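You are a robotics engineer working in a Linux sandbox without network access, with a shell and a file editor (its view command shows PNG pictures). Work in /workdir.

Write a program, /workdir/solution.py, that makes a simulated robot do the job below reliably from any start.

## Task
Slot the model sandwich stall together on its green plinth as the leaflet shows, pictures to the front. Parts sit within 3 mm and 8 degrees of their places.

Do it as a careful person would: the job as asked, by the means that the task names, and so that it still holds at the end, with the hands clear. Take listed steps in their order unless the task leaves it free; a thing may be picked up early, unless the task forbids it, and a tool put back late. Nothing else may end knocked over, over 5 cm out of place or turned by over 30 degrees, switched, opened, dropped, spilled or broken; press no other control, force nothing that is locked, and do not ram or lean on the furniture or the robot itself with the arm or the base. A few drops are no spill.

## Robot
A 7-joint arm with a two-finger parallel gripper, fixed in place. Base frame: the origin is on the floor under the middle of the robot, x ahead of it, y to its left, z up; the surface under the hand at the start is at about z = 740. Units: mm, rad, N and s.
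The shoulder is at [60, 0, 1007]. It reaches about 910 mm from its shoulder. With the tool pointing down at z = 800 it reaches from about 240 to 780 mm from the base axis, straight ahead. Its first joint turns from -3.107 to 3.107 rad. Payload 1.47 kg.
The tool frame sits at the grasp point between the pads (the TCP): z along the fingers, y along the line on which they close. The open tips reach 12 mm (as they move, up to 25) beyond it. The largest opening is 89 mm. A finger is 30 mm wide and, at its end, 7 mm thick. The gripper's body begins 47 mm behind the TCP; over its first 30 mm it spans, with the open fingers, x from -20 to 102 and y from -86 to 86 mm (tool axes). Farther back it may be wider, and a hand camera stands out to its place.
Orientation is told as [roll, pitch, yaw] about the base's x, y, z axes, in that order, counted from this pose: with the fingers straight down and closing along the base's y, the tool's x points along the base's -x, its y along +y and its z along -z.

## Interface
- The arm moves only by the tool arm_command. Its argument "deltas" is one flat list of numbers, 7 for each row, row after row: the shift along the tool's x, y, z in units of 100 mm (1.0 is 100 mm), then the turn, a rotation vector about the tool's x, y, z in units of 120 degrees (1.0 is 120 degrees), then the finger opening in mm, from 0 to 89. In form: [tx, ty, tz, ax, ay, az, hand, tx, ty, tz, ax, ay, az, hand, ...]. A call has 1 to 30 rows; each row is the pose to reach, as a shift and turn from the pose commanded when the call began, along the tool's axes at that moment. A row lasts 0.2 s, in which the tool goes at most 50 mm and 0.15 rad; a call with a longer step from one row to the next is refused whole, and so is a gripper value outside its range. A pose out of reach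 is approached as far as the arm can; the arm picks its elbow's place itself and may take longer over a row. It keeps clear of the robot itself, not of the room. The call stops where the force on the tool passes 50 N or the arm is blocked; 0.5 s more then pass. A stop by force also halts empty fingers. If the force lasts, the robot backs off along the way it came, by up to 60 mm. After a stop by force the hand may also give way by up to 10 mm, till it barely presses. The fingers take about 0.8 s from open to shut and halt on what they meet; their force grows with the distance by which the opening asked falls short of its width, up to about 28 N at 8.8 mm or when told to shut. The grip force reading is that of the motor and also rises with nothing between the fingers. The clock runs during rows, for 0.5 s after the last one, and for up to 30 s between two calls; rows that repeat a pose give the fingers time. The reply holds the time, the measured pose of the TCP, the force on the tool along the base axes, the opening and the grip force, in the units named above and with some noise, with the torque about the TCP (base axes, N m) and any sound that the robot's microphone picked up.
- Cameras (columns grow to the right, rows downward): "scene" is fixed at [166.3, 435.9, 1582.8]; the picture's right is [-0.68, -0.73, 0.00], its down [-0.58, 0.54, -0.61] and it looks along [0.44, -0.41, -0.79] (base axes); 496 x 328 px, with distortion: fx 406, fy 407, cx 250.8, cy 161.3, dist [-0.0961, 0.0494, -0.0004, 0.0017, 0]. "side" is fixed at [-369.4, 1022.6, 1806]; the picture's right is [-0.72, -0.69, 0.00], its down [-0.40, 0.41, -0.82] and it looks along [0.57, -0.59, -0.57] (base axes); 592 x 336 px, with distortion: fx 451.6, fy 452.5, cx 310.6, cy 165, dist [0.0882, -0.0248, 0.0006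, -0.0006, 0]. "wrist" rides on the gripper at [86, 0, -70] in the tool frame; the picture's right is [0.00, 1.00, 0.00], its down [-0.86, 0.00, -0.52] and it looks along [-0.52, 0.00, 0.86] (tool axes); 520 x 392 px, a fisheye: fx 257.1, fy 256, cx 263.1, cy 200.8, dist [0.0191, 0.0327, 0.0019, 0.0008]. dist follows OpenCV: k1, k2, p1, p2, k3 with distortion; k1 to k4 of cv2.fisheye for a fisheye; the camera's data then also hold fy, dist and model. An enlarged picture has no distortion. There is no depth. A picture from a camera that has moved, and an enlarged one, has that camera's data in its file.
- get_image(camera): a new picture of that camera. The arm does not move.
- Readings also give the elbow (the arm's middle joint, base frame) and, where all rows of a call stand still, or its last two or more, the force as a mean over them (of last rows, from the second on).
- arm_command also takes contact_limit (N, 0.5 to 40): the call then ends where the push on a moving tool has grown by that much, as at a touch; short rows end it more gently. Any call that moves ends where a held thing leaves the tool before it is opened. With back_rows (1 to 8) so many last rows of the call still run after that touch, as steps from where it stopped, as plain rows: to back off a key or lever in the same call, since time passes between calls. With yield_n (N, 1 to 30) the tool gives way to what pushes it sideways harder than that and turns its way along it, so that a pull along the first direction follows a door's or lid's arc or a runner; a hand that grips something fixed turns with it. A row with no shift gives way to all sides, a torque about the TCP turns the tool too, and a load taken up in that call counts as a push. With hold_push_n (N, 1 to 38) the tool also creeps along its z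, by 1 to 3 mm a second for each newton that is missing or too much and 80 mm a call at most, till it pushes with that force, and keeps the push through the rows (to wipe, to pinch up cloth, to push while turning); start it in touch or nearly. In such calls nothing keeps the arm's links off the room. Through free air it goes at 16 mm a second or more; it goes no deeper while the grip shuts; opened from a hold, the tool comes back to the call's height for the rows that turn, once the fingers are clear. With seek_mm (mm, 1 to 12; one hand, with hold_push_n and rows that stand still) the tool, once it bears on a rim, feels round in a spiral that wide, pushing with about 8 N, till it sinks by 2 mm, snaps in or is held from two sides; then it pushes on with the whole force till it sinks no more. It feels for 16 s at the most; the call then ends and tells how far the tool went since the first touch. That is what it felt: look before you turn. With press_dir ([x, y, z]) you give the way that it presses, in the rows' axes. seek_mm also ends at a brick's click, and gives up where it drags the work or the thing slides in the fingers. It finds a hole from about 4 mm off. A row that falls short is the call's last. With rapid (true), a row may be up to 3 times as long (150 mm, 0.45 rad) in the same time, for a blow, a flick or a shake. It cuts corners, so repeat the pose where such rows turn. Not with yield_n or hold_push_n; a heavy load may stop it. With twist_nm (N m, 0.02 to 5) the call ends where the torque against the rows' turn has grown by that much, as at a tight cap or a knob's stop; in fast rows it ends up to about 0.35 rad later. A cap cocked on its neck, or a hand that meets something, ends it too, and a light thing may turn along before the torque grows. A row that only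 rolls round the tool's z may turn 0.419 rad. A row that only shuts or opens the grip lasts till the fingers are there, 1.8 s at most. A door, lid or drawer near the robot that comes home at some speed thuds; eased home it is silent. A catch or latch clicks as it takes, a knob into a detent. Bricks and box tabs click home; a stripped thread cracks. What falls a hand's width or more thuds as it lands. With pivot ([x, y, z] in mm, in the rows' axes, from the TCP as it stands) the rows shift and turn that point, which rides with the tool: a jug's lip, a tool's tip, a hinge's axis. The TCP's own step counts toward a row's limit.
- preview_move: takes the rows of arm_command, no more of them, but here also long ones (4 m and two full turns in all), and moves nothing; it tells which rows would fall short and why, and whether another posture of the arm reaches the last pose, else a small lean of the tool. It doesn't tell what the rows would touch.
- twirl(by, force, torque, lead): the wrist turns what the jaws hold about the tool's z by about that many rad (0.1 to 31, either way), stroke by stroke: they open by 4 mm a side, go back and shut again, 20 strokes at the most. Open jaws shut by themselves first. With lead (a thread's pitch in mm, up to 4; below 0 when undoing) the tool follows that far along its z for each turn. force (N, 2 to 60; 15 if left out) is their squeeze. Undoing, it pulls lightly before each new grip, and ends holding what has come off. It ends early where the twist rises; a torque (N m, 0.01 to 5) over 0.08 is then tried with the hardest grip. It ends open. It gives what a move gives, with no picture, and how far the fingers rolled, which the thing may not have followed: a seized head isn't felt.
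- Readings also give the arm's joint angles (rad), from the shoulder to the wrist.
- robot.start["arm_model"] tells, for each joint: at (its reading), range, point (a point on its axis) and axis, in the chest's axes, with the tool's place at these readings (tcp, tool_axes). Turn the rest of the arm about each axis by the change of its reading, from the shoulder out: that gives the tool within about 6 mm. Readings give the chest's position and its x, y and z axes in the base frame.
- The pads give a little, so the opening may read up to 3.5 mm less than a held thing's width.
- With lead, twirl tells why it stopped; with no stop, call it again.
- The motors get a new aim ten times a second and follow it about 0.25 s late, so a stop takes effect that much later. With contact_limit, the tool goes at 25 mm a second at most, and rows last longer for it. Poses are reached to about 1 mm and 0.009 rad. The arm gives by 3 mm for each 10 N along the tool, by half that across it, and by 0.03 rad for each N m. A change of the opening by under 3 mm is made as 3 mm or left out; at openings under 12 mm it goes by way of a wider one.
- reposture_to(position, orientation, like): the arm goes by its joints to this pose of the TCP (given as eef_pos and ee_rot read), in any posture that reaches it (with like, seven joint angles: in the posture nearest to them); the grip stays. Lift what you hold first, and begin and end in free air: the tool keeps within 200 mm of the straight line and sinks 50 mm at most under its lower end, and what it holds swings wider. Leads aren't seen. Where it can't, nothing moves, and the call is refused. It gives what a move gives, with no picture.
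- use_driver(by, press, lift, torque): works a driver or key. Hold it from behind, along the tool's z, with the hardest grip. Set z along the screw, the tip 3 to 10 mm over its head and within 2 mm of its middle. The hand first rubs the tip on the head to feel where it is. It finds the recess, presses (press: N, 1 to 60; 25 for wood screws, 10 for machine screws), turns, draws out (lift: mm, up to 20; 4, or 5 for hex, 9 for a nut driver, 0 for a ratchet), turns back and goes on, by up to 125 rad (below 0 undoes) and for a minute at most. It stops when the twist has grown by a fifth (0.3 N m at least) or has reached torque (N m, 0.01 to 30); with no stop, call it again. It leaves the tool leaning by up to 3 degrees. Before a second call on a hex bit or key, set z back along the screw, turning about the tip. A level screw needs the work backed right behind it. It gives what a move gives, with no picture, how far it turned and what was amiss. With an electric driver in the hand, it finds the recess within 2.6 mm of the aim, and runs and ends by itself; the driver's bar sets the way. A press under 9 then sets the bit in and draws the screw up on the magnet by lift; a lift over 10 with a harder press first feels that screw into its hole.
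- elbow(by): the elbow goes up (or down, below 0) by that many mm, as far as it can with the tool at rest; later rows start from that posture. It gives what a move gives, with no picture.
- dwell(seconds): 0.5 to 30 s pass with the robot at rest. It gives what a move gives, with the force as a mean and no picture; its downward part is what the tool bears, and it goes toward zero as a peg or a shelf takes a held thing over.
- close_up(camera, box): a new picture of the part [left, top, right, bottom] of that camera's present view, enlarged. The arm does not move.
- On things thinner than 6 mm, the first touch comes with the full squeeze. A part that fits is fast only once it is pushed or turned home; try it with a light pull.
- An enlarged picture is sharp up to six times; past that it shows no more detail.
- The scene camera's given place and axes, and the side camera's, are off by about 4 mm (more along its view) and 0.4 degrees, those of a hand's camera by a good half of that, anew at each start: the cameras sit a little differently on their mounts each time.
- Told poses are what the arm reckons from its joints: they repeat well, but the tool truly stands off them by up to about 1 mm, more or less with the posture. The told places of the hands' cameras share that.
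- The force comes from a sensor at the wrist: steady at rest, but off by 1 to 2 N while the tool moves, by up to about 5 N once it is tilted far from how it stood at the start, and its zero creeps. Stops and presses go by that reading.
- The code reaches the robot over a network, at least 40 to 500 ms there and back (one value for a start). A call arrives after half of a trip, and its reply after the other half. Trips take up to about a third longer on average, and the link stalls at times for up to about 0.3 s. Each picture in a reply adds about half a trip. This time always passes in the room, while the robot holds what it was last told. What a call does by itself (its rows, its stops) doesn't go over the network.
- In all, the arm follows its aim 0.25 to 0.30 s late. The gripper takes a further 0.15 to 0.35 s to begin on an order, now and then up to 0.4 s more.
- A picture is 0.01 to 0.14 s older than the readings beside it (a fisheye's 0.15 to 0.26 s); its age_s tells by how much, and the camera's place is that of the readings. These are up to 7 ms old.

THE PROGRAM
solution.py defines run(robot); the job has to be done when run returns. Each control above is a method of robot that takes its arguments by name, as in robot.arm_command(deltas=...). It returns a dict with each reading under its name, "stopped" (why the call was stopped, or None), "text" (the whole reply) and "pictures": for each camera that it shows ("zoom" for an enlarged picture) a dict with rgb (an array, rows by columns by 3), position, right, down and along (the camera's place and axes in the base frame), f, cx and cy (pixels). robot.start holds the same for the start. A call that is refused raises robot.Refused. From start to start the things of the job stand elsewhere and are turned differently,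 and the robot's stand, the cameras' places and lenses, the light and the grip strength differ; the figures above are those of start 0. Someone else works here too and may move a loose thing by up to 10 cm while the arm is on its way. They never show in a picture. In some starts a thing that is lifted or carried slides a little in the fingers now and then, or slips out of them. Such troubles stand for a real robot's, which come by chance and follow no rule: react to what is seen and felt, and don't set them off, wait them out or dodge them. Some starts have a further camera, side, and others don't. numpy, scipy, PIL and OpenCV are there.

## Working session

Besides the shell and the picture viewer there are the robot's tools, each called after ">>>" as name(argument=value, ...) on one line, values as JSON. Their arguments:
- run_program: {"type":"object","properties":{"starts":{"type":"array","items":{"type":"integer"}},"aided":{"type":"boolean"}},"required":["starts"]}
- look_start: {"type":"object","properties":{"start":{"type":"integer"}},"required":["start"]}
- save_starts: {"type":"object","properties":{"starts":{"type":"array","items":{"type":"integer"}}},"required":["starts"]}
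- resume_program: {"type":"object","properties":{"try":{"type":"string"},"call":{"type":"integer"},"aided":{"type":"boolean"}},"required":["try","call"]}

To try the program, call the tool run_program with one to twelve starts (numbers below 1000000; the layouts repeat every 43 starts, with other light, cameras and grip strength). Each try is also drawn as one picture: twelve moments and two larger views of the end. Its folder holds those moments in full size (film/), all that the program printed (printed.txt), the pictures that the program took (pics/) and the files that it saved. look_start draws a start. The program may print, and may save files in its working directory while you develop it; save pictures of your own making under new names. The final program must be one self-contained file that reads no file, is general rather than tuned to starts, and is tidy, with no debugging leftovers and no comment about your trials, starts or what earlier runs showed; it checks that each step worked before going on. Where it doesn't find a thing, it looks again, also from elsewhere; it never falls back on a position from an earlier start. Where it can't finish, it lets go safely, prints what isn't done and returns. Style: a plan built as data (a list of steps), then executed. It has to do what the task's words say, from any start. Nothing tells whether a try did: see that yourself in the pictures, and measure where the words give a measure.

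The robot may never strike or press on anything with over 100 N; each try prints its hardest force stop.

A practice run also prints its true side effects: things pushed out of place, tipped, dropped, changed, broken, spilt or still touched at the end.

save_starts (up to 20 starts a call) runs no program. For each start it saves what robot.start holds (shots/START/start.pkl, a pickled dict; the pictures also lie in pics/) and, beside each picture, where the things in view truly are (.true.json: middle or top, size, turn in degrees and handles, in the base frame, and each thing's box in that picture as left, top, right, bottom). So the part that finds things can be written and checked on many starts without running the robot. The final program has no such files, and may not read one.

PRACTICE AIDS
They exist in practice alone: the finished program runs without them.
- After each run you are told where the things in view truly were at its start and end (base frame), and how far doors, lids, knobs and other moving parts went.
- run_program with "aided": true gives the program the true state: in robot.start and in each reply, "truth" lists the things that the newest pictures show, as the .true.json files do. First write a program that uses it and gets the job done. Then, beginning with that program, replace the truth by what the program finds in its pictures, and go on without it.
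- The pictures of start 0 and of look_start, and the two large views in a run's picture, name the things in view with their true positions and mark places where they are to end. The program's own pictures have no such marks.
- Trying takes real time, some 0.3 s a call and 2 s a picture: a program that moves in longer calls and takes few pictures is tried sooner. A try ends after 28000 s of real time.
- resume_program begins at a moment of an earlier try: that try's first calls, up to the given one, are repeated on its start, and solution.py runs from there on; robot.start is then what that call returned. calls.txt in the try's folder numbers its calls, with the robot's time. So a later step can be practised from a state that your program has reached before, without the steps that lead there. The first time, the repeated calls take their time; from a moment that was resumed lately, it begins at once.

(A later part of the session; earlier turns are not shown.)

```bash
cd /workdir; cat src/1_shapes.py src/2_kit.py
```

```text
"""Slots the model sandwich stall together on its plinth, in the leaflet's order.

Every thing has a model of edges and convex solids. The edges are fitted to enlarged
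pictures to tell where it is; the solids tell what hides it and where the hand has room.
Lengths are in mm and angles in degrees. Poses are 4 x 4 matrices.
"""
import collections
import contextlib
import functools
import itertools
from dataclasses import dataclass, field

import cv2
import numpy as np
from scipy.ndimage import gaussian_filter, gaussian_filter1d, maximum_filter
from scipy.spatial import ConvexHull
from scipy.spatial.transform import Rotation

norm = np.linalg.norm
UP = np.array([0.0, 0.0, 1.0])


class Trouble(Exception):
    """A step did not work as it should."""


class Hopeless(Trouble):
    """A trouble that another attempt would not mend."""


# ---------------------------------------------------------------- poses

def pose(shift=(0, 0, 0), turn=(0, 0, 0)):
    """The pose with this shift and this rotation vector."""
    result = np.eye(4)
    result[:3, :3] = cv2.Rodrigues(np.radians(np.asarray(turn, float)))[0]
    result[:3, 3] = shift
    return result


def at(x, y, z):
    return pose((x, y, z))


def rx(angle):
    return pose(turn=(angle, 0, 0))


def ry(angle):
    return pose(turn=(0, angle, 0))


def rz(angle):
    return pose(turn=(0, 0, angle))


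def frame(origin, *axes):
    result = pose(origin)
    result[:3, :3] = Rotation.from_matrix(np.column_stack(axes)).as_matrix()
    return result


def inv(a):
    result = np.eye(4)
    result[:3, :3] = a[:3, :3].T
    result[:3, 3] = -a[:3, 3] @ a[:3, :3]
    return result


def apply(a, points):
    return np.asarray(points, float) @ a[:3, :3].T + a[:3, 3]


def turn_of(a):
    return Rotation.from_matrix(a[:3, :3]).as_rotvec(degrees=True)


def apart(a, b):
    """The distance and the angle between two poses."""
    return norm(a[:3, 3] - b[:3, 3]), norm(turn_of(inv(a) @ b))


def between(a, b, share):
    step = inv(a) @ b
    return a @ pose(step[:3, 3] * share, turn_of(step) * share)


def unit(v):
    return v / np.maximum(norm(v, axis=-1, keepdims=True), 1e-9)


def angle_between(u, v):
    return np.degrees(np.arccos(np.clip(unit(u) @ unit(v), -1, 1)))


def swing(u, v):
    """The least rotation that takes direction u to direction v."""
    return pose(turn=unit(np.cross(u, v)) * angle_between(u, v))


# ---------------------------------------------------------------- shapes

def along(a, b, spacing, least=2):
    """Points spread evenly between a and b."""
    count = max(least, int(norm(b - a) / spacing))
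    return a + np.outer((np.arange(count) + 0.5) / count, b - a)


class Shape:
    """Convex solids, each given by its corners, and the edges that show in pictures.

    An edge is (start, end, dark), where dark points to its darker side or is zero.
    A turned shape also has a profile of (radius, z), which gives its outline in each view.
    """

    def __init__(self, solids=(), edges=(), profile=()):
        self.solids = [np.array(corners, float) for corners in solids]
        self.edges, self.profile = list(edges), profile

    def __add__(self, other):
        return Shape(self.solids + other.solids, self.edges + other.edges, self.profile)

    def hulls(self):
        return [ConvexHull(corners) for corners in self.solids]

    def planes(self):
        """The faces of all solids, and the index at which each solid's faces begin."""
        faces = [np.unique(hull.equations.round(5), axis=0) for hull in self.hulls]
        return np.vstack(faces), np.cumsum([0] + [len(f) for f in faces[:-1]])

    def skin(self):
        """Points along the creases of the solids."""
        points = list(self.solids)
        for hull in self.hulls:
            for i, k in itertools.product(range(len(hull.simplices)), range(3)):
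                j = hull.neighbors[i, k]
                a, b = hull.points[np.delete(hull.simplices[i], k)]
                creased = hull.equations[i, :3] @ hull.equations[j, :3] < 0.999
                if i < j and creased and norm(b - a) > 6:
                    points.append(along(a, b, max(4.5, norm(b - a) / 14), 1))
        return np.vstack(points)

    def flesh(self):
        """Points spread through the solids."""
        corners = np.vstack(self.solids)
        points = np.random.default_rng(0).uniform(corners.min(0), corners.max(0), (3000, 3))
        return points[self.distance(points) < 0][:300].astype(np.float32)

    def centre(self):
        corners = np.vstack(self.solids)
        return (corners.min(0) + corners.max(0)) / 2

    def radius(self):
        return norm(np.vstack(self.solids) - self.centre, axis=1).max()

    def fixed_marks(self):
        return self.marks_of(self.edges)

    @staticmethod
    def marks_of(edges):
        """Rows of point, direction, dark side and edge length, spread along the edges."""
        rows = [np.zeros((0, 10))]
        for a, b, dark in edges:
            points = along(a, b, 1.0)
            rest = np.r_[unit(b - a), dark, norm(b - a)]
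            rows.append(np.c_[points, np.tile(rest, (len(points), 1))])
        return np.vstack(rows)

    def marks(self, eye):
        """The marks on the edges, with those on the outline as seen from the eye."""
        limbs = []
        for (r0, z0), (r1, z1) in zip(self.profile, self.profile[1:]):
            if abs(z1 - z0) < 2.5:
                continue
            reach = (r0 + (r1 - r0) * (eye[2] - z0) / (z1 - z0)) / max(norm(eye[:2]), 1e-6)
            for side in (-1, 1) if abs(reach) < 1 else ():
                w = np.arctan2(eye[1], eye[0]) + side * np.arccos(reach)
                out = np.array([np.cos(w), np.sin(w), 0])
                limbs.append(edge(r0 * out + z0 * UP, r1 * out + z1 * UP))
        return np.vstack([self.fixed_marks, self.marks_of(limbs)])

    def distance(self, points):
        """How far each point is outside the solids, or less near their corners."""
        planes, starts = self.planes
        heights = points @ planes[:, :3].T + planes[:, 3]
        return np.maximum.reduceat(heights, starts, axis=1).min(1)

    def entry(self, eye, points, grow=0.0):
        """The share of the way from the eye to each point that is clear of the grown solids."""
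        planes, starts = self.planes
        rays, shares = points - eye, np.ones(len(points))
        near = norm(np.cross(unit(rays), self.centre - eye), axis=1) < self.radius + 3
        height = planes[:, :3] @ eye + planes[:, 3] - grow
        slope = rays[near] @ planes[:, :3].T
        slope[slope == 0] = 1e-9
        crossing = -height / slope
        enter = np.maximum.reduceat(np.where(slope < 0, crossing, 0.05), starts, axis=1)
        leave = np.minimum.reduceat(np.where(slope > 0, crossing, 1.0), starts, axis=1)
        enter = np.maximum(enter, 0.05)
        shares[near] = np.where(enter < np.minimum(leave, 1.0), enter, 1.0).min(1)
        return shares


def edge(start, end, dark=(0, 0, 0)):
    return np.array([start, end, dark], float)


def loop(points, dark=False):
    """The edges round a flat polygon, whose inside may be dark."""
    points = np.array(points, float)
    return [edge(a, b, dark * unit(points.mean(0) - (a + b) / 2))
            for a, b in zip(points, np.roll(points, -1, 0)) if norm(b - a) > 0.5]


def corners(xs, ys, zs):
    return np.array(list(itertools.product(xs, ys, zs)), float)


def oblong(x, y, z, length, width):
    return [(x + i * length / 2, y + j * width / 2, z)
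            for i, j in ((-1, -1), (1, -1), (1, 1), (-1, 1))]


def circle(radius, z, sides):
    w = np.arange(sides) * 2 * np.pi / sides
    return np.c_[radius * np.cos(w), radius * np.sin(w), np.full(sides, z)]


def block(length, width, low, high, over=(0, 0), sharp=True):
    """A box; one with rounded corners shows no upright edges."""
    foot, top = (np.array(oblong(*over, z, length, width), float) for z in (low, high))
    uprights = [edge(a, b) for a, b in zip(foot, top)] if sharp else []
    return Shape([np.vstack([foot, top])], loop(foot) + loop(top) + uprights)


def slot(x, y, z, length, width, dark=True):
    return Shape(edges=loop(oblong(x, y, z, length, width), dark))


def plate(*pieces):
    """A 3 mm plate, from the (x, z) of its right half, in convex pieces from the bottom up."""
    half = [point for piece in pieces for point in piece]
    outline = half + [(-x, z) for x, z in reversed(half)]
    front, back = (np.array([(x, y, z) for x, z in outline]) for y in (-1.5, 1.5))
    solids = [np.vstack([corners((-x, x), (-1.5, 1.5), (z,)) for x, z in piece])
              for piece in pieces]
    return Shape(solids, loop(front) + loop(back) + [edge(a, b) for a, b in zip(front, back)])


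def foot_tab(length):
    return [(length / 2 - 2, -10), (length / 2, -8), (length / 2, 0)]


def top_tab(length, z):
    return [(length / 2, z), (length / 2, z + 4), (length / 2 - 2, z + 6)]


def turned(*pieces):
    """A round shape, from its (radius, z) in convex pieces from the bottom up."""
    profile = [point for piece in pieces for point in piece]
    solids = [np.vstack([circle(r, z, 12) for r, z in piece]) for piece in pieces]
    rings = [loop(circle(r, z, 24)) for r, z in dict.fromkeys(profile) if r > 3]
    return Shape(solids, itertools.chain(*rings), profile)


class Thing:
    """A shape at a pose, which is counted from its parent if it has one."""

    def __init__(self, name, shape=None, local=None, parent=None):
        self.name, self.shape, self.local, self.parent = name, shape, local, parent

    def pose_given(self, known):
        """Its pose if the things in known had the poses told there."""
        if self in known:
            return known[self]
        return self.local if self.parent is None else self.parent.pose_given(known) @ self.local

    @property
    def pose(self):
        return self.pose_given({})

    @property
    def centre(self):
        return apply(self.pose, self.shape.centre)

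    def rides_on(self, other):
        return self is other or (self.parent is not None and self.parent.rides_on(other))

    def put(self, where, parent=None):
        self.local = where if parent is None else inv(parent.pose) @ where
        self.parent = parent


# ---------------------------------------------------------------- the kit and the hand
# Seen from the front, a part's x goes right, its y back and its z up. Its origin is the
# middle of the face that it stands on; that of the plinth and the board is on top.

CROWN = [(7.5, 27), (16.5, 29.3), (22, 34.7), (24, 42), (22, 50), (14, 64), (8, 70)]
TRUNK = [(11, 0), (7.5, 27)]
SIDE_WALL = plate(foot_tab(26), [(21, 0), (21, 74)], top_tab(16, 74))

# The parts board has a holder for each part; that of a plate is a slot for its tab.
HOLDERS = {
    "plinth": (0, -45, 16), "back wall": (-200, 90, 0), "left wall": (-240, 5, 0),
    "right wall": (240, 90, 0), "dotted panel": (200, 5, 0), "counter": (75, 85, 10),
    "roof": (-52, 85, 16), "sign": (-200, -80, 0), "dark tree": (165, 90, 0),
    "pale tree": (-160, 5, -12), "table": (195, -80, 0), "parasol": (253, -80, -12),
    "chalkboard": (145, -80, 0),
}
TABS = {"back wall": 56, "dotted panel": 42, "sign": 30, "left wall": 26, "right wall": 26,
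        "pale tree": 22, "chalkboard": 18, "dark tree": 13}

SHAPES = {
    "board": sum((slot(*HOLDERS[name][:2], 0, tab + 0.5, 3.5) for name, tab in TABS.items()),
                 block(560, 260, -16, 0) + block(70, 32, 0, 16, HOLDERS["roof"][:2])
                 + block(60, 14, 0, 10, HOLDERS["counter"][:2])),
    "plinth": (block(210, 120, -16, 0) + slot(-40, 45, 0, 56.5, 3.5)
               + slot(-86.5, 21.5, 0, 3.5, 26.5) + slot(6.5, 21.5, 0, 3.5, 26.5)
               + slot(-40, -2, 0, 42.5, 3.5) + slot(66, 28, 0, 13.5, 3.5)
               + slot(58, -31, 0, 8.5, 8.5) + slot(-78, -42, 0, 18.5, 3.5)),
    "back wall": plate(foot_tab(56), [(48, 0), (48, 74)]),
    "left wall": SIDE_WALL,
    "right wall": SIDE_WALL,
    "dotted panel": plate(foot_tab(42), [(48, 0), (48, 32)], top_tab(36, 32)),
    "counter": block(86, 24, 0, 6, sharp=False) + slot(0, 0, 6, 36.5, 3.5, False),
    "roof": sum((slot(*spot, 4.2, 17.2, False) for spot in corners((-46.5, 46.5), (4,), (0, 3))),
                block(116, 56, 0, 3) + block(50, 13, 3, 13.5) + slot(0, 0, 13.5, 30.5, 3.5)
                + Shape([corners((-58, 58), (-29.5, -28), (-9, 3))],
                        [edge((-58, -29.5, 3), (58, -29.5, 3))])),
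    "sign": plate(foot_tab(30),
                  [(27, 0), (29.8, 1.2), (31, 4), (31, 28), (29.8, 30.8), (27, 32)]),
    "dark tree": plate(foot_tab(13), TRUNK, CROWN + [(3.4, 71.2), (1.75, 68.5), (1.75, 36)]),
    "pale tree": plate([(1.75, 36), (1.75, 0)] + TRUNK, CROWN + [(0, 72)]),
    "table": (turned([(2.5, -10), (4, -8.3), (4, 0)], [(11, 0), (11, 3), (7, 6)],
                     [(7, 6), (7, 19)], [(17, 19), (16.8, 26.7)])
              + Shape(edges=loop(circle(3.5, 27, 12)))),
    "parasol": turned([(0.5, 0), (2, 3.5), (2, 52)], [(23, 52), (23, 60), (2, 71)],
                      [(2, 71), (3, 73), (0.7, 77)]),
    "chalkboard": plate(foot_tab(18), [(14, 0), (14, 40)]),
}

# The things of one plain colour, as the logarithms of red and of blue over green.
TINTS = {"plinth": (-0.13, -0.5), "table": (0.05, -0.1), "parasol": (0.6, -1.4)}

# The plates that have a picture on one face only.
PLAIN_BACKED = ("back wall", "dotted panel", "sign", "chalkboard")

# How loose things come to rest on a level floor, as (tilt about x, after a turn about y).
RESTS = {name: [(90, 0)] for name in TABS} | {
    "plinth": [(0, 0)], "counter": [(0, 0), (90, 0)], "roof": [(-9, 0), (180, 0)],
    "table": [(76, 0), (180, 0)], "parasol": [(51, 0), (67, 0), (144, 0)]}

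# How a part may be let go on the bench for a new grip, and the rest into which it then tips.
FLAT = {(side * tilt, spin): (side * 90, spin)
        for tilt, spin in [(90, 0), (50, 0), (50, 90), (50, 180), (50, 270)] for side in (1, -1)}
STOPOVERS = dict.fromkeys(TABS, FLAT) | {
    "counter": dict.fromkeys([(0, 0), (40, 0), (-40, 0), (180, 0), (140, 0), (-140, 0), (0, 50), (0, -50)],
                             (0, 0)),
    "roof": dict.fromkeys([(-9, 0), (0, 72), (0, -72), (50, 0), (-50, 0)], (-9, 0)) | {(180, 0): (180, 0)},
    "table": {(0, -100): (0, -76)}, "parasol": {(0, -67): (0, -67)}}

# Where the pads may take a flat part by its edges: (x, z, angle from x to their line, width).
SIDE_EDGES = [(0, 62, 0, 42), (0, 37, 0, 42), (0, 12, 0, 42), (17.5, 37, 90, 74)]
TREE_EDGES = [(0, 41, 0, 48), (0, 12, 0, 19)]
EDGE_HOLDS = {
    "back wall": [(40, 37, 90, 74), (0, -4, 0, 56), (47, 37, 90, 74)],
    "left wall": SIDE_EDGES, "right wall": SIDE_EDGES,
    "dotted panel": [(38, 16, 90, 32), (0, 14, 90, 48)],
    "counter": [(0, 0, 90, 24), (28, 0, 90, 24)],
    "roof": [(42, 0, 90, 57.5), (0, 0, 90, 57.5)],
    "sign": [(0, 24, 0, 62), (0, 10, 0, 62), (22, 16, 90, 32), (0, 11, 90, 42)],
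    "dark tree": TREE_EDGES, "pale tree": TREE_EDGES,
    "chalkboard": [(0, 34, 0, 28), (0, 8, 0, 28), (0, 15, 90, 50)],
}

# For the flat parts that end level: the frame of their middle plane, and their thickness.
SLABS = {"counter": (at(0, 0, 3) @ rx(90), 6), "roof": (at(0, -0.75, 1.5) @ rx(90), 3)}

BENCH = 740.0


def surroundings(behind):
    """The bench, the leaflet that stands that far behind the board's middle, and the wall to its right."""
    return Shape([
        corners((-1500, 1500), (-1500, 1500), (-100, -16)),
        np.vstack([corners((-320, 320), (behind, 500), (-16,)),
                   corners((-320, 320), (behind + 130, 500), (262,))]),
        corners((620, 700), (-1500, 1500), (-16, 900)),
    ])


def tip_of(gap):
    """How far the fingertips reach beyond the TCP."""
    return np.interp(gap, (24, 36, 48, 62, 76, 89), (25, 24.7, 23.4, 20.9, 17.2, 12.4))


def prism(half_width, side, *outline):
    """The corners of a link of the gripper, from its (y, z) outline."""
    return [(x, side * y, z) for x in (-half_width, half_width) for y, z in outline]


@functools.lru_cache(maxsize=None)
def hand_shape(gap):
    """The fingers, the gripper's body, its camera and the wrist, in the tool frame."""
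    tip, inner = tip_of(gap), gap / 2
    outer, back, joint = inner + 6.5, inner + 13.3, (inner + 30.5, tip - 56.5)
    out, high = (np.interp(gap, (3, 36, 60, 89), sizes)
                 for sizes in ((55, 69, 78, 87), (-37.5, -45.5, -52, -62)))
    solids = []
    for side in (-1, 1):
        solids += [
            prism(15.5, side, (inner, tip - 40), (inner, tip - 2), (outer, tip - 2), (outer, tip - 40))
            + prism(13.5, side, (inner, tip), (outer, tip)),
            prism(8, side, (outer, tip - 42), (outer, tip - 9), (back, tip - 9), (back, tip - 42)),
            prism(14, side, (inner + 1, tip - 42), (inner + 17, tip - 44), (inner + 19, -50), (5, -50)),
            prism(8.5, side, (back + 1, tip - 41), joint, (back, tip - 60)),
            prism(6.5, side, joint, (out, high), (out, high - 6), (45, high - 22)),
        ]
    solids += [
        np.vstack([corners((-22, 29), (-53, 53), (-47,)), corners((-37, 37), (-53, 53), (-155,))]),
        corners((-57, -25), (-16, 16), (-80, -122)),
        prism(13, 1, (77, -76), (97, -65), (110, -88), (90, -100)) @ np.eye(3)[[1, 0, 2]],
        prism(6, 1, (90, -85), (90, -100), (30, -115), (30, -130)) @ np.eye(3)[[1, 0, 2]],
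        np.vstack([circle(42, -155, 8), circle(55, -290, 8)]),
    ]
    return Shape(solids)
```

```bash
cd /workdir; cat src/3_vision.py
```

```text
# ---------------------------------------------------------------- vision

def told_pose(picture):
    return frame(picture["position"], picture["right"], picture["down"], picture["along"])


def pixels(lens, points):
    """Where points, given in a camera's frame, show in its picture."""
    x, y, z = np.moveaxis(points, -1, 0)
    if lens.get("model") == "fisheye":
        r = np.hypot(x, y) + 1e-9
        w = np.arctan2(r, z)
        scale = w * np.polyval([*lens["dist"][::-1], 1], w * w) / r
    else:
        scale = 1 / np.maximum(z, 1.0)
        if lens.get("model") == "radial":
            k1, k2 = lens["dist"][:2]
            scale = scale * np.polyval([k2, k1, 1], np.minimum((x * x + y * y) * scale**2, 1))
    return np.stack([lens["f"] * scale * x + lens["cx"],
                     lens.get("fy", lens["f"]) * scale * y + lens["cy"]], -1)


class View:
    """A picture, its camera, and how the hand stood when it was taken."""

    def __init__(self, picture, camera, hand):
        self.lens, self.camera = picture, camera
        self.hand, self.hand_shape, self.known = hand, hand.shape, {hand: hand.pose}
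        self.rgb = np.ascontiguousarray(picture["rgb"], np.float32)
        self.size, self.alike = np.array(self.rgb.shape[1::-1]), None
        grain = self.rgb - cv2.GaussianBlur(self.rgb, (0, 0), 1.5)
        self.faint = 0.35 + 0.4 * np.median(abs(grain))

    def where(self, thing):
        return thing.pose_given(self.known)

    def shape_of(self, thing):
        return self.hand_shape if thing is self.hand else thing.shape

    @property
    def eye(self):
        return self.where(self.camera)[:3, 3]

    def project(self, points):
        return pixels(self.lens, apply(inv(self.where(self.camera)), points))

    def inside(self, spots, border):
        return ((spots > border) & (spots < self.size - 1 - border)).all(-1)

    def entry(self, thing, points, grow=0.0):
        back = inv(self.where(thing))
        return self.shape_of(thing).entry(apply(back, self.eye), apply(back, points), grow)

    def hidden(self, points, owner, things):
        """Which of a thing's points lie behind itself, or behind or next to another thing."""
        return np.any([self.entry(thing, points, -0.15 if thing is owner else 1.3) < 1
                       for thing in things], axis=0)

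    def logs(self):
        return np.log(cv2.GaussianBlur(self.rgb, (0, 0), 1.2) + 4)

    def sample(self, image, points):
        """The values of an image of this view's size where the points show."""
        spots = np.clip(np.rint(self.project(points)).astype(int), 0, self.size - 1)
        return image[spots[..., 1], spots[..., 0]]

    def marks(self, thing, things, most):
        """The visible marks of a thing: their points, directions and dark sides."""
        where = self.where(thing)
        marks = self.shape_of(thing).marks(apply(inv(where), self.eye))
        points = apply(where, marks[:, :3])
        ways, darks = marks[:, 3:6] @ where[:3, :3].T, marks[:, 6:9] @ where[:3, :3].T
        spots = self.project(points)
        stride = norm(self.project(points + ways) - spots, axis=1)
        keep = self.inside(spots, 4) & (stride * marks[:, 9] > 3.5)
        keep[keep] = ~self.hidden(points[keep], thing, things)
        weight = keep * stride * np.clip(15 / marks[:, 9], 1, 1 if thing.shape.profile else 4)
        count = np.floor(np.cumsum(weight) / max(5.0, weight.sum() / most))
        keep &= np.diff(count, prepend=0) > 0
        return points[keep], ways[keep], darks[keep]

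    def edges_across(self, points, ways, darks, span):
        """For each mark, the picture's edges within span pixels across it.

        Returns their offsets and strengths, and how the mark's own offset grows as it moves.
        """
        spots = self.project(points)
        tangent = unit(self.project(points + 0.1 * ways) - spots)
        normal = tangent[:, ::-1] * (1, -1)
        growth = np.stack([((self.project(points + 0.1 * axis) - spots) * normal).sum(1) / 0.1
                           for axis in np.eye(3)], 1)
        steps = np.arange(-span - 3, span + 3.1, 0.5)
        grid = (spots[:, None, None] + steps[:, None] * normal[:, None, None]
                + np.arange(-2, 3)[:, None, None] * 1.2 * tangent[:, None, None])
        flat = grid.reshape(len(spots), -1, 2).astype(np.float32)
        colours = cv2.remap(self.rgb, flat, None, cv2.INTER_LINEAR, None, cv2.BORDER_REPLICATE)
        profile = colours.reshape(*grid.shape[:3], 3).mean(1)
        slope = 2 * gaussian_filter1d(profile, 2.2, axis=1, order=1, mode="nearest")
        grey = slope.mean(2)
        steep = np.sqrt(grey**2 + 4 * slope.var(2))
        wrong_way = grey * (growth * darks).sum(1)[:, None] > 0
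        left, mid, right = steep[:, :-2], steep[:, 1:-1], steep[:, 2:]
        peak = (mid > left) & (mid >= right) & ~wrong_way[:, 1:-1] & (mid > self.faint)
        offsets = steps[1:-1] + 0.25 * (right - left) / np.maximum(2 * mid - left - right, 1e-6)
        strengths = peak * mid**2 / (mid**2 + (3 * self.faint)**2) * (1 + 0.1 * np.log1p(mid))
        best = np.argsort(-strengths, axis=1)[:, :max(3, int(span / 3))]
        return (np.take_along_axis(offsets, best, 1), np.take_along_axis(strengths, best, 1),
                growth)


def pivot_of(thing):
    return np.zeros(3) if thing.shape is None else thing.shape.centre


def gather(views, shown, free, things, span):
    """The edges near all visible marks, and how the marks move with the free things."""
    found = []
    for view, thing in itertools.product(views, shown):
        points, ways, darks = view.marks(thing, things, 400 // len(views) ** 0.5)
        if not len(points):
            continue
        growth = view.edges_across(points, ways, darks, 1)[2]
        columns = []
        for mover, spread in free.items():
            where = view.where(mover)
            sign = int(thing.rides_on(mover)) - int(view.camera.rides_on(mover))
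            lever = np.radians(np.cross(points - apply(where, pivot_of(mover)), growth))
            columns.append(sign * np.c_[growth @ where[:3, :3], lever @ where[:3, :3]] * spread)
        found.append((view, points, ways, darks, np.hstack(columns)))
    if not found:
        return None
    motion = np.vstack([f[4] for f in found])
    span = span or int(np.clip(2.7 * np.percentile(norm(motion, axis=1), 90), 6, 110))
    edges = [view.edges_across(points, ways, darks, span) for view, points, ways, darks, _ in found]
    return np.vstack([e[0] for e in edges]), np.vstack([e[1] for e in edges]), motion, span


def matches(offsets, strengths, shifts, blur):
    """For marks shifted so, the weight of the best edge for each, and that edge's offset."""
    weights = strengths / (1 + ((offsets - shifts[..., None]) / blur) ** 2) ** 2
    best = weights.argmax(-1)
    return weights.max(-1), offsets[np.arange(len(offsets)), best]


def quality_of(offsets, strengths, shifts):
    """How well marks shifted so lie on edges, from 0 to 1."""
    weights = matches(offsets, strengths, shifts, 1.8)[0]
    return float(np.mean(weights > 0.3) + np.mean(np.minimum(weights, 1))) / 2


def climb(offsets, strengths, motion, guesses, moved, blurs):
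    """Improves each guess, a move in units of the spreads; returns the best of them."""
    worth = min(1.0, 60 / len(motion))
    for blur in blurs:
        weights, goals = matches(offsets, strengths, guesses @ motion.T, blur)
        pull = (weights * 4 * worth / (blur**2 + 5))[..., None] * motion
        stiffness = pull.transpose(0, 2, 1) @ motion + np.eye(len(moved))
        guesses = np.linalg.solve(stiffness, ((goals[:, None] @ pull)[:, 0] - moved)[..., None])[..., 0]
    weights = matches(offsets, strengths, guesses @ motion.T, 2.0)[0]
    return guesses[np.argmax(worth * weights.sum(1) - 0.5 * ((guesses + moved) ** 2).sum(1))]


def likely_moves(offsets, strengths, motion, span):
    """The most promising of many random moves, and the blur that they are good to."""
    blur = max(2.0, span / 12)
    shifts = np.arange(-span, span + 1.0)
    table = matches(offsets, strengths, np.repeat(shifts[:, None], len(motion), 1), 1.5 * blur)[0]
    table[[0, -1]] = 0
    random = np.random.default_rng(0)
    guesses = random.normal(size=(4000, motion.shape[1])) * random.uniform(0.2, 1.3, (4000, 1))
    for scatter in (0.25, 0.1, 0.0):
        rows = np.clip(np.rint(guesses @ motion.T) + span, 0, 2 * span).astype(int)
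        score = (table[rows, np.arange(len(motion))].sum(1) * min(1.0, 60 / len(motion))
                 - 0.5 * (guesses**2).sum(1))
        best = guesses[np.argsort(-score)[:40]]
        if not scatter:
            return np.vstack([best[:20], np.zeros(motion.shape[1])]), blur
        guesses = np.repeat(best, 50, 0)
        guesses[1::2] += scatter * random.normal(size=guesses[1::2].shape)
        guesses = np.unique(guesses, axis=0)


def fit(views, shown, free, things):
    """Moves the free things till the edges of the shown ones match the pictures.

    free tells for each thing how far it may be off, along and about its own axes.
    Returns how well the visible marks then lie on edges, from 0 to 1.
    """
    moved = np.zeros(6 * len(free))
    for span in (None, 7, 4, 4):
        gathered = gather(views, shown, free, things, span)
        if gathered is None or len(gathered[0]) < 12:
            return 0.0
        offsets, strengths, motion, reach = gathered
        if span is None:
            guesses, blur = likely_moves(offsets, strengths, motion, reach)
            blurs = np.geomspace(1.5 * blur, 1.5, 8)
        else:
            guesses, blurs = np.zeros((1, len(moved))), np.geomspace(span / 2.5, 1.0, 5)
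        step = climb(offsets, strengths, motion, guesses, moved, blurs)
        moved += step
        for (thing, spread), part in zip(free.items(), step.reshape(-1, 6)):
            pivot, change = pivot_of(thing), part * spread
            thing.local = thing.local @ pose(pivot + change[:3], change[3:]) @ pose(-pivot)
    return quality_of(offsets, strengths, motion @ step)


def edge_maps(view, slack):
    """For eight directions, how well an edge runs so within slack pixels of each place."""
    smooth = cv2.GaussianBlur(view.rgb, (0, 0), 0.9)
    dx, dy = (cv2.Sobel(smooth, cv2.CV_32F, *order) / 8 for order in ((1, 0), (0, 1)))
    tensor = ((dx + 1j * dy) ** 2).mean(2)
    strength = abs(tensor) / (abs(tensor) + (3 * view.faint) ** 2)
    maps = [strength * np.exp(3 * (np.cos(np.angle(-tensor) - k * np.pi / 4) - 1)) for k in range(8)]
    maps = [cv2.GaussianBlur(maximum_filter(m, 2 * slack + 1), (0, 0), 0.7 * slack) for m in maps]
    return np.array(maps) - 0.6 * cv2.GaussianBlur(np.mean(maps, 0), (0, 0), 3 * slack)


def tints(view):
    """The logarithms of red and of blue over green."""
    return view.logs[..., ::2] - view.logs[..., 1:2]


def standing_out(view, size):
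    """How much each pixel differs from what is round it, from 0 to 1."""
    ground = cv2.medianBlur(view.rgb.astype(np.uint8), min(255, int(2.2 * size) | 1))
    change = view.logs - np.log(ground + 4.0)
    change -= np.clip(change.mean(2, keepdims=True), -0.3, 0)
    return 1 - np.exp(-(change**2).sum(2) / 0.2**2)


def changes(view, things, earlier):
    """How much each pixel differs from what earlier views show of the same spot of the same thing.

    It is 0 to 1, or below 0 where none of them shows that spot.
    """
    lens, (rows, columns) = view.lens, np.mgrid[1:view.size[1]:3, 1:view.size[0]:3]
    rays = np.stack([columns - lens["cx"], rows - lens["cy"], np.full(rows.shape, lens["f"])], -1)
    ends = apply(view.where(view.camera), 900 * unit(rays.reshape(-1, 3)))
    shares = np.array([view.entry(thing, ends) for thing in things])
    points, owners = view.eye + (ends - view.eye) * shares.min(0)[:, None], shares.argmin(0)
    colours, least = view.logs[rows, columns].reshape(-1, 3), np.full(len(points), np.inf)
    for old in earlier:
        moves = np.array([old.where(thing) @ inv(view.where(thing)) for thing in things])[owners]
        there = (moves[:, :3, :3] @ points[..., None])[..., 0] + moves[:, :3, 3]
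        seen = old.inside(old.project(there), 1)
        seen[seen] = ~old.hidden(there[seen] + 4 * unit(old.eye - there[seen]), None, old.known)
        if seen.sum() > 500:
            change = colours[seen] - old.sample(old.logs, there[seen])
            change -= np.median(change, 0)
            shade = change.mean(1, keepdims=True)
            change += np.clip(0.2 * shade, -0.05, 0.1) - shade
            least[seen] = np.minimum(least[seen], norm(change, axis=1))
    result = np.where(np.isinf(least), -1, 1 - np.exp(-(least / 0.09) ** 2))
    sizes = np.array([thing.shape.radius for thing in things])[owners]
    result[sizes < 100] = 0.15 + 0.4 * np.maximum(result[sizes < 100], 0)
    result[(sizes > 1000) & (points[:, 2] > BENCH + 6)] = 0
    return cv2.resize(result.reshape(rows.shape), tuple(view.size), interpolation=cv2.INTER_NEAREST)


def likeness(view, thing, point, others, earlier):
    """How much each pixel is new to the picture, or else stands out, and has the thing's tint."""
    odd = standing_out(view, 2 * thing.shape.radius * view.lens["f"] / norm(point - view.eye))
    if earlier:
        changed = changes(view, others, earlier)
        odd = np.where(changed < 0, 0.3 + 0.4 * odd, changed)
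    if thing.name not in TINTS:
        return odd
    tint = np.array(TINTS[thing.name])
    return odd * np.exp(-((tints(view) - tint) ** 2).sum(2) / (0.35 + 0.3 * norm(tint)) ** 2)


def pattern(view, thing, others):
    """How strong a pattern the near face of a plate shows, and how squarely it is seen."""
    eye = apply(inv(thing.pose), view.eye)
    points = thing.shape.centre + corners(np.arange(-50, 50.1), (0,), np.arange(-50, 50.1))
    face = (thing.shape.distance(points) < 0).reshape(101, 101)
    points = apply(thing.pose, points + (0, 1.5 * np.sign(eye[1]), 0))
    seen = view.inside(view.project(points), 2) & ~view.hidden(points, thing, others)
    seen = ~maximum_filter(~(face & seen.reshape(101, 101)), 7)
    if seen.sum() < 100:
        return 0.0, 0.0
    logs = view.sample(view.logs, points).reshape(101, 101, 3)
    ground = gaussian_filter(logs * seen[..., None], (3, 3, 0))[seen]
    detail = logs[seen] - ground / gaussian_filter(seen * 1.0, 3)[seen, None]
    square = abs(unit(eye - thing.shape.centre)[1]) * seen.sum() / (~maximum_filter(~face, 7)).sum()
    return np.percentile(norm(detail, axis=1), 85), square


def search(view, shape, rests, places, gap, most):
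    """Scores and poses, that gap apart, for a shape in one of the rests at one of the places."""
    camera, alike = view.where(view.camera), view.alike
    places = places[view.inside(view.project(places), 3)]
    if not len(places):
        return []
    scale = view.lens["f"] / np.median(norm(places - view.eye, axis=1))
    maps = edge_maps(view, max(1, round(scale * max(1.5, shape.radius / 25))))

    def lookup(points):
        found = np.rint(pixels(view.lens, points)).astype(int)
        return np.clip(found, 0, view.size - 1).T[::-1]

    seen = apply(inv(camera), places).astype(np.float32)
    promise = cv2.blur(alike, (int(2 * scale * shape.radius) | 1,) * 2)[tuple(lookup(seen))]
    keep = promise > 0.1 * min(0.3, promise.max())
    places, seen = places[keep], seen[keep]
    cells = np.unique(np.floor(places[:, :2] / 120), axis=0, return_inverse=True)[1].ravel()
    found = []
    for cell, rest in itertools.product(np.unique(cells), rests):
        here = np.flatnonzero(cells == cell)
        middle, turn = places[here].mean(0), (rest[:3, :3].T @ camera[:3, :3]).astype(np.float32)
        origins = seen[here, None] + (rest[:3, 3] @ camera[:3, :3]).astype(np.float32)
        body = alike[tuple(lookup(origins + shape.flesh[:40] @ turn))].mean(0)
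        good = np.argsort(-body)[:400]
        eye = apply(inv(rest), view.eye - middle)
        marks = shape.marks(eye)
        marks = marks[::max(1, len(marks) // 160)]
        marks = marks[shape.entry(eye, marks[:, :3], -0.15) == 1]
        points = middle + apply(rest, marks[:, :3])
        ways = view.project(points + marks[:, 3:6] @ rest[:3, :3].T) - view.project(points)
        bins = np.rint(np.arctan2(ways[:, 1], ways[:, 0]) * 8 / np.pi).astype(int) % 8
        rows, columns = lookup(origins[good] + marks[:, :3].astype(np.float32) @ turn)
        score = np.average(maps[bins[:, None], rows, columns], 0, norm(ways, axis=1)) * body[good]
        found += [(score[k], pose(places[here[good[k]]]) @ rest) for k in np.argsort(-score)[:2]]
    return distinct(shape, found, gap, most)


def distinct(shape, found, gap, most):
    """The best of the scores and poses, each that gap from the better ones."""
    best = []
    for score, where in sorted(found, key=lambda item: -item[0]):
        if len(best) < most and all(mismatch(shape, where, other) > gap for _, other in best):
            best.append((score, where))
    return best


def carve(views, places, things):
    """For places in space, how much all views show a new thing there, and an edge of it."""
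    body, rim = np.ones((2, len(places)), np.float32)
    for view in views:
        scale = view.lens["f"] / norm(places.mean(0) - view.eye)
        edges = np.clip(edge_maps(view, max(1, round(0.8 * scale))).max(0), 0, 1)
        body *= view.sample(maximum_filter(view.alike, round(2 * scale)), places) ** (2 / len(views))
        rim *= view.sample(edges + 0.05, places) ** (1 / len(views))
    some = np.flatnonzero(body > 0.03)
    for thing in things:
        inside = thing.shape.distance(apply(inv(thing.pose), places[some])) < -1.5
        body[some[inside]] = 0
    return body, rim * np.sqrt(body)


def tumble(views, shape, point, height, things):
    """Scores and poses, in any attitude over the point, that fill what looks like the shape."""
    random, reach = np.random.default_rng(0), round(shape.radius / 2 + 17)
    steps, low = np.arange(2 * reach), point - (2 * reach, 2 * reach, 20)
    levels = np.arange(max(reach, height // 2 + 8) + 20)
    places = low + 2 * np.stack(np.meshgrid(steps, steps, levels, indexing="ij"), -1)
    fields = [field.reshape(places.shape[:3]) for field in carve(views, places.reshape(-1, 3), things)]
    marks = shape.fixed_marks[:, :3]
    probes = [(p - shape.centre).astype(np.float32)
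              for p in (shape.flesh[:40], marks[random.permutation(len(marks))[:80]])]

    def score(centres, turns, slack):
        turns, total = turns.as_matrix().astype(np.float32), 1.0
        for field, points in zip(fields, probes):
            field = np.pad(gaussian_filter(maximum_filter(field, 2 * slack + 1), 0.5 + slack / 2), 1)
            cells = ((centres - low + 3)[:, None].astype(np.float32) + points @ turns.transpose(0, 2, 1)) / 2
            cells = np.ravel_multi_index(cells.astype(int).T, field.shape, mode="clip")
            total = total * field.ravel()[cells].mean(0)
        return total

    weights = gaussian_filter(fields[1] ** 2, shape.radius / 8).ravel().astype(float) + 1e-12
    centres = places.reshape(-1, 3)[random.choice(len(weights), 60000, p=weights / weights.sum())]
    turns = Rotation.from_quat(random.normal(size=(60000, 4)))
    best = np.argsort(-score(centres, turns, 2))[:300]
    for scatter in np.geomspace(7, 0.7, 12):
        steps = (scatter * random.normal(size=(300, 30, 6)) * np.linspace(0, 1, 30)[:, None]).reshape(-1, 6)
        best = np.repeat(best, 30)
        centres = centres[best] + steps[:, :3]
        turns = Rotation.from_rotvec(steps[:, 3:] * 1.3 / shape.radius) * turns[best]
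        scores = score(centres, turns, int(scatter / 2.5))
        best = scores.reshape(300, 30).argmax(1) + 30 * np.arange(300)
    found = [(scores[k], pose(centres[k], turns[k].as_rotvec(degrees=True)) @ pose(-shape.centre))
             for k in best]
    return distinct(shape, found, 8, 10)


def mismatch(shape, a, b):
    """How far apart the ends of a shape are in two poses, whichever way it faces."""
    x = 0 if shape.profile else shape.radius
    points = shape.centre + corners((-x, x), (0,), (-shape.radius, shape.radius)) * 0.7
    return min(norm(apply(a, points) - apply(b @ rz(turn), points), axis=1).max() for turn in (0, 180))


def lying(shape, rests, step):
    """The shape in those rests, turned all round, on z = 0 with its centre over the origin."""
    result = []
    for tilt, spin in rests:
        turned_so = rx(tilt) @ ry(spin)
        x, y, _ = apply(turned_so, shape.centre)
        rest = at(-x, -y, -apply(turned_so, shape.skin)[:, 2].min()) @ turned_so
        alike = shape.profile and abs(rest[2, 2]) > 0.99
        result += [rz(turn) @ rest for turn in range(0, 1 if alike else 360, step)]
    return result


def grid(centre, reach, step):
    steps = np.arange(-reach, reach + 0.1, step)
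    return centre + corners(steps, steps, (0,))
```

```bash
cd /workdir; cat src/4_arm.py src/5_plan.py
```

```text
# ---------------------------------------------------------------- the arm

DOWN = ry(180)


class Chain:
    """The arm's joints, as its model tells them."""

    def __init__(self, start):
        model = start["arm_model"]
        chest = frame(start["chest position"], *start["chest axes"])
        self.zero = np.array(model["at"])
        self.points = apply(chest, model["point"])
        self.axes = unit(np.array(model["axis"]) @ chest[:3, :3].T)
        self.tool = chest @ frame(model["tcp"], *model["tool_axes"])
        self.low, self.high = (np.array(model["range"]) + (0.15, -0.15)).T
        self.low[3] = 0.6

    def forward(self, joints):
        """The tool's pose, and a point on each joint's axis with that axis."""
        where, points, axes = np.eye(4), [], []
        for point, axis, angle in zip(self.points, self.axes, np.degrees(joints - self.zero)):
            points.append(apply(where, point))
            axes.append(where[:3, :3] @ axis)
            joint = pose(turn=axis * angle)
            joint[:3, 3] = point - joint[:3, :3] @ point
            where = where @ joint
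        return where @ self.tool, np.array(points), np.array(axes)

    def solve(self, goal, like=None):
        """Joint angles for a tool pose, or None; like the given ones, or with the elbow up."""
        heading = np.arctan2(*(goal[1::-1, 3] - self.points[0, 1::-1]))
        level = swing(goal[:3, 2], -UP) @ goal
        roll = (heading - np.arctan2(level[1, 0], level[0, 0]) + np.pi) % (2 * np.pi) - np.pi
        joints = np.array([heading, 0.4, 0, 1.5, 0, 1.2, roll]) if like is None else like
        low, high = np.minimum(self.low, joints - 0.1), np.maximum(self.high, joints + 0.1)
        if like is None:
            low, high = self.low, self.high
        for _ in range(30):
            joints = np.clip(joints, low, high)
            tool, points, axes = self.forward(joints)
            miss = np.r_[goal[:3, 3] - tool[:3, 3], 300 * np.radians(turn_of(goal @ inv(tool)))]
            if norm(miss) < 0.2:
                return joints
            slopes = np.vstack([np.cross(axes, tool[:3, 3] - points).T, 300 * axes.T])
            slopes[:, 2] = 0
            step = np.linalg.solve(slopes.T @ slopes + 30 * np.eye(7), slopes.T @ miss)
            joints = joints + step * min(1.0, 0.5 / abs(step).max())
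        return None


class Arm:
    """Moves the hand, and keeps the thing that stands for it where the hand is."""

    def __init__(self, robot):
        self.robot, self.chain = robot, Chain(robot.start)
        self.hand = Thing("hand")
        self.base = Thing("base", turned([(100, -400), (100, 150)]), pose(self.chain.points[1]))
        self.trim = np.eye(4)
        self.read(robot.start)
        self.opening = min(89.0, self.gap)
        self.lenses = robot.start["pictures"]
        self.cameras = {name: Thing(name, local=told_pose(lens))
                        for name, lens in self.lenses.items()}
        self.mount = inv(self.chain.tool) @ self.cameras["wrist"].local
        self.cameras["wrist"] = Thing("wrist", local=self.mount, parent=self.hand)

    @property
    def pose(self):
        return self.hand.local

    def read(self, reply):
        self.told = pose(reply["eef_pos"])
        self.told[:3, :3] = Rotation.from_euler("xyz", reply["ee_rot"]).as_matrix() @ DOWN[:3, :3]
        self.hand.local = self.told @ self.trim
        self.gap = float(reply["finger_gap"])
        self.hand.shape = hand_shape(round(2 * self.gap) / 2)
        self.joints = np.array(reply["joint angles"], float)
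        self.force = np.array(reply["ft_force"], float)
        self.stopped = reply["stopped"]

    def call(self, control, **arguments):
        try:
            return getattr(self.robot, control)(**arguments)
        except self.robot.Refused as refusal:
            raise Trouble(f"the robot refused a call ({refusal})") from refusal

    def follow(self, path, rest=2, **options):
        """Runs through the poses and rests at the last; tells whether it got there."""
        path = list(path) + [path[-1]] * rest
        while path:
            back, deltas = inv(self.pose), []
            while path and len(deltas) < 7 * 30 and norm(turn_of(back @ path[0])) < 165:
                goal = path.pop(0)
                step = back @ goal
                deltas += [*step[:3, 3] / 100, *turn_of(step) / 120, self.opening]
            self.read(self.call("arm_command", deltas=[float(d) for d in deltas], **options))
            if self.stopped or max(np.divide(apart(self.pose, goal), (15, 4))) > 1:
                return False
        return True

    def line(self, goal, step=12.0, **options):
        """Goes straight to a pose, by that many mm a row."""
        distance, angle = apart(self.pose, goal)
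        count = int(np.ceil(max(distance / step, angle / 5, 1)))
        return self.follow([between(self.pose, goal, (k + 1) / count) for k in range(count)],
                           **options)

    def shift(self, by, **options):
        return self.line(pose(by) @ self.pose, **options)

    def raise_elbow(self):
        """Brings the elbow back on top if it has drifted to one side."""
        shoulder, elbow, wrist = self.chain.forward(self.joints)[1][1::2]
        if abs((elbow - shoulder) @ unit(np.cross(UP, wrist - shoulder))) > 70:
            self.read(self.call("elbow", by=200))

    def fingers(self, opening):
        self.opening = float(np.clip(opening, 0, 89))
        self.follow([self.pose], rest=3)

    def look(self, points, camera="wrist"):
        """An enlarged picture that takes in the points."""
        lens = self.lenses[camera]
        spots = pixels(lens, apply(inv(self.cameras[camera].pose), points))
        size = np.array(lens["rgb"].shape[1::-1])
        low, high = np.clip(spots.min(0), 0, size), np.clip(spots.max(0), 0, size)
        half = np.minimum(max(*(high - low) / 2, size[0] / 12), size / 2)
        middle = np.clip((low + high) / 2, half, size - half)
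        box = [int(round(v)) for v in (*(middle - half), *(middle + half))]
        picture = self.call("close_up", camera=camera, box=box)["pictures"]["zoom"]
        if camera == "wrist":
            self.hand.local = told_pose(picture) @ inv(self.mount)
            self.trim = inv(self.told) @ self.hand.local
        return View(picture, self.cameras[camera], self.hand)


class Room:
    """Tells how much room the hand and its load have among things that stand still."""

    def __init__(self, things):
        self.obstacles = [(thing.shape, thing.pose) for thing in things]

    def around(self, shape, where, enough):
        least = enough
        for other, place in self.obstacles:
            there = inv(place) @ where
            if shape.distance(apply(inv(there), [other.centre]))[0] - other.radius < least:
                least = min(least, other.distance(apply(there, shape.skin)).min(),
                            shape.distance(apply(inv(there), other.skin)).min())
                if least < -1:
                    break
        return least

    def left(self, where, gap, load=None, enough=40.0):
        """The least distance to a thing, with the hand at this pose and opening."""
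        least = self.around(hand_shape(round(gap)), where, enough)
        if load is not None and least > -1:
            least = self.around(load.shape, pose(-6 * UP) @ where @ load.local, least)
        return least


def ladder(chain, where, like):
    """Heights and joint angles on the way up from a pose, drawn in as far as reach needs."""
    inward, draw, rungs = -unit(where[:3, 3] * (1, 1, 0)), 0, []
    for rise in (15, 30, 55, 80, 110, 150, 200, 260):
        for draw in range(draw, 200, 10):
            joints = chain.solve(pose(UP * rise + draw * inward) @ where, like)
            if joints is not None:
                rungs.append((where[2, 3] + rise, joints))
                break
    return rungs


def rows_through(chain, stops, room, gap, load, margin):
    """Rows along straight lines in joint space, shorter near things, or None if too near."""
    ends = [chain.forward(joints)[0] for joints in (stops[0], stops[-1])]
    tight = [min(4.0, room.left(end, gap, load)) - 1.0 for end in ends]
    rows = [ends[0]]
    for a, b in zip(stops, stops[1:]):
        share = 0.0
        pace = max(np.multiply(apart(chain.forward(a)[0], chain.forward(b)[0]), (1.2, 6)).max(),
                   300 * abs(b - a).max(), 1e-6)
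        free = room.left(rows[-1], gap, load)
        while share < 1:
            share = min(1.0, share + np.clip(1.1 * free, 7, 40) / pace)
            rows.append(chain.forward(a + share * (b - a))[0])
            free = room.left(rows[-1], gap, load)
            near = (t + margin / 70 * apart(rows[-1], end)[0] for t, end in zip(tight, ends))
            if free < min(margin, *near):
                return None
    return rows[1:]


def route(arm, goal, room, gap, load):
    """Rows that take the hand to the goal over whatever is in the way, or None."""
    joints = arm.chain.solve(goal)
    if joints is None:
        return None
    up, down = ladder(arm.chain, arm.pose, arm.joints), ladder(arm.chain, goal, joints)[::-1]
    heights = [0] + sorted(height for height, _ in up + down)
    for margin, top in itertools.product((16, 7, 2.5, 0.5), heights):
        stops = [arm.joints, *(rung for height, rung in up + down if height <= top), joints]
        rows = rows_through(arm.chain, stops, room, gap, load, margin)
        if rows:
            return evened([arm.pose, *rows[:-1], goal])
    return None


def evened(path):
    """The path after its first pose, with no step too long for a row."""
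    rows = []
    for a, b in zip(path, path[1:]):
        count = int(np.ceil(max(*np.divide(apart(a, b), (45, 8)), 1)))
        rows += [between(a, b, (k + 1) / count) for k in range(count)]
    return rows


# ---------------------------------------------------------------- the plan

@dataclass(eq=False)
class Step:
    """One picture of the leaflet."""
    part: str
    onto: tuple         # the things that take it
    place: tuple        # where it ends, in the plinth's frame
    turns: tuple        # the ways it may face
    depth: float        # how far it slides in
    aside: tuple        # where it waits for a look at both halves of the joint
    holds: tuple        # where the pads may take it: (x, z, width), the best first
    play: tuple = (0.8, 0.3)    # how far off along its x and y it still goes in
    bevel: tuple = (1.5, 0)     # how much farther off it is caught by a bevel
    home: tuple = (-3.0, 1.8)   # between which heights over its place it is in
    rest: np.ndarray = field(default_factory=pose)      # its pose there, if not upright


ANY = tuple(range(0, 360, 15))
PLAN = [
    Step("back wall", ("plinth",), (-40, 45, 0), (0,), 10, (0, -9),
         ((0, 60, 3), (15, 60, 3), (-15, 60, 3))),
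    Step("left wall", ("plinth",), (-86.5, 21.5, 0), (-90, 90), 10, (-13, -4), ((0, 63, 3),)),
    Step("right wall", ("plinth",), (6.5, 21.5, 0), (90, -90), 10, (13, -4), ((0, 63, 3),)),
    Step("dotted panel", ("plinth",), (-40, -2, 0), (0,), 10, (0, -10),
         ((0, 24, 3), (0, 28, 3), (0, 32, 3))),
    Step("counter", ("dotted panel",), (-40, -2, 32), (0,), 6, (0, -24), ((0, 5, 24),)),
    Step("roof", ("left wall", "right wall"), (-40, 17.5, 74), (0,), 6, (0, -45),
         ((0, 13, 13), (0, 14.3, 13)), (0.6, 1.1), (0, 1.5)),
    Step("sign", ("roof",), (-40, 17.5, 87.5), (0,), 10, (0, -10), ((0, 20, 3),)),
    Step("dark tree", ("plinth",), (66, 28, 0), (0,), 10, (0, -9), ((0, 44, 3), (0, 52, 3))),
    Step("pale tree", ("dark tree",), (66, 28, 0), (90, -90), 72, (0, -14),
         ((20.5, 50, 3), (-20.5, 50, 3)), (0.5, 0.8), (0, 1)),
    Step("table", ("plinth",), (58, -31, 0), ANY, 10, (0, -26),
         ((0, 23, 34), (0, 1.5, 22)), (0.8, 0.8), (1, 1)),
    Step("parasol", ("table",), (58, -31, 7), ANY, 20, (0, -12), ((0, 56, 46),),
         (1.5, 1.5), (1.5, 1.5)),
    Step("chalkboard", ("plinth",), (-78, -42, 0), (0,), 10, (0, -9),
         ((0, 30, 3), (-4, 39, 3))),
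]
STEPS = {step.part: step for step in PLAN}

# The height on each thing at which it takes another part.
MOUTHS = {"dotted panel": 38, "left wall": 80, "right wall": 80, "roof": 13.5, "dark tree": 50, "table": 27}

# The slots in which a plate may be stood for a new grip: (thing, place, way it runs, length).
SLOTS = ([("board", (*HOLDERS[name][:2], 0), 0, tab + 0.5) for name, tab in TABS.items()]
         + [("plinth", step.place, step.turns[0], TABS[step.part] + 0.5)
            for step in PLAN if step.onto == ("plinth",) and step.part in TABS])


def parkings(name):
    """Steps that stand a plate in a slot: upright, on its side or on a corner, with what that costs."""
    for spin, cost in {0: 0, 90: 20, -90: 20, 78: 30, -78: 30, 102: 30, -102: 30}.items():
        x, _, z = apply(ry(spin), SHAPES[name].fixed_marks[:, :3]).T
        sunk = x[z < z.min() + 9.5]
        rest = at(-(sunk.min() + sunk.max()) / 2, 0, -10 - z.min()) @ ry(spin)
        for base, place, turn, length in SLOTS if name in TABS else ():
            spare = length - np.ptp(sunk)
            if spare > 0:
                yield cost, Step(name, (base,), place, (turn, turn + 180), 10, (0, -9), (),
                                 (0.6 + spare / 2, 0.3), home=(-9, 4), rest=rest)
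```

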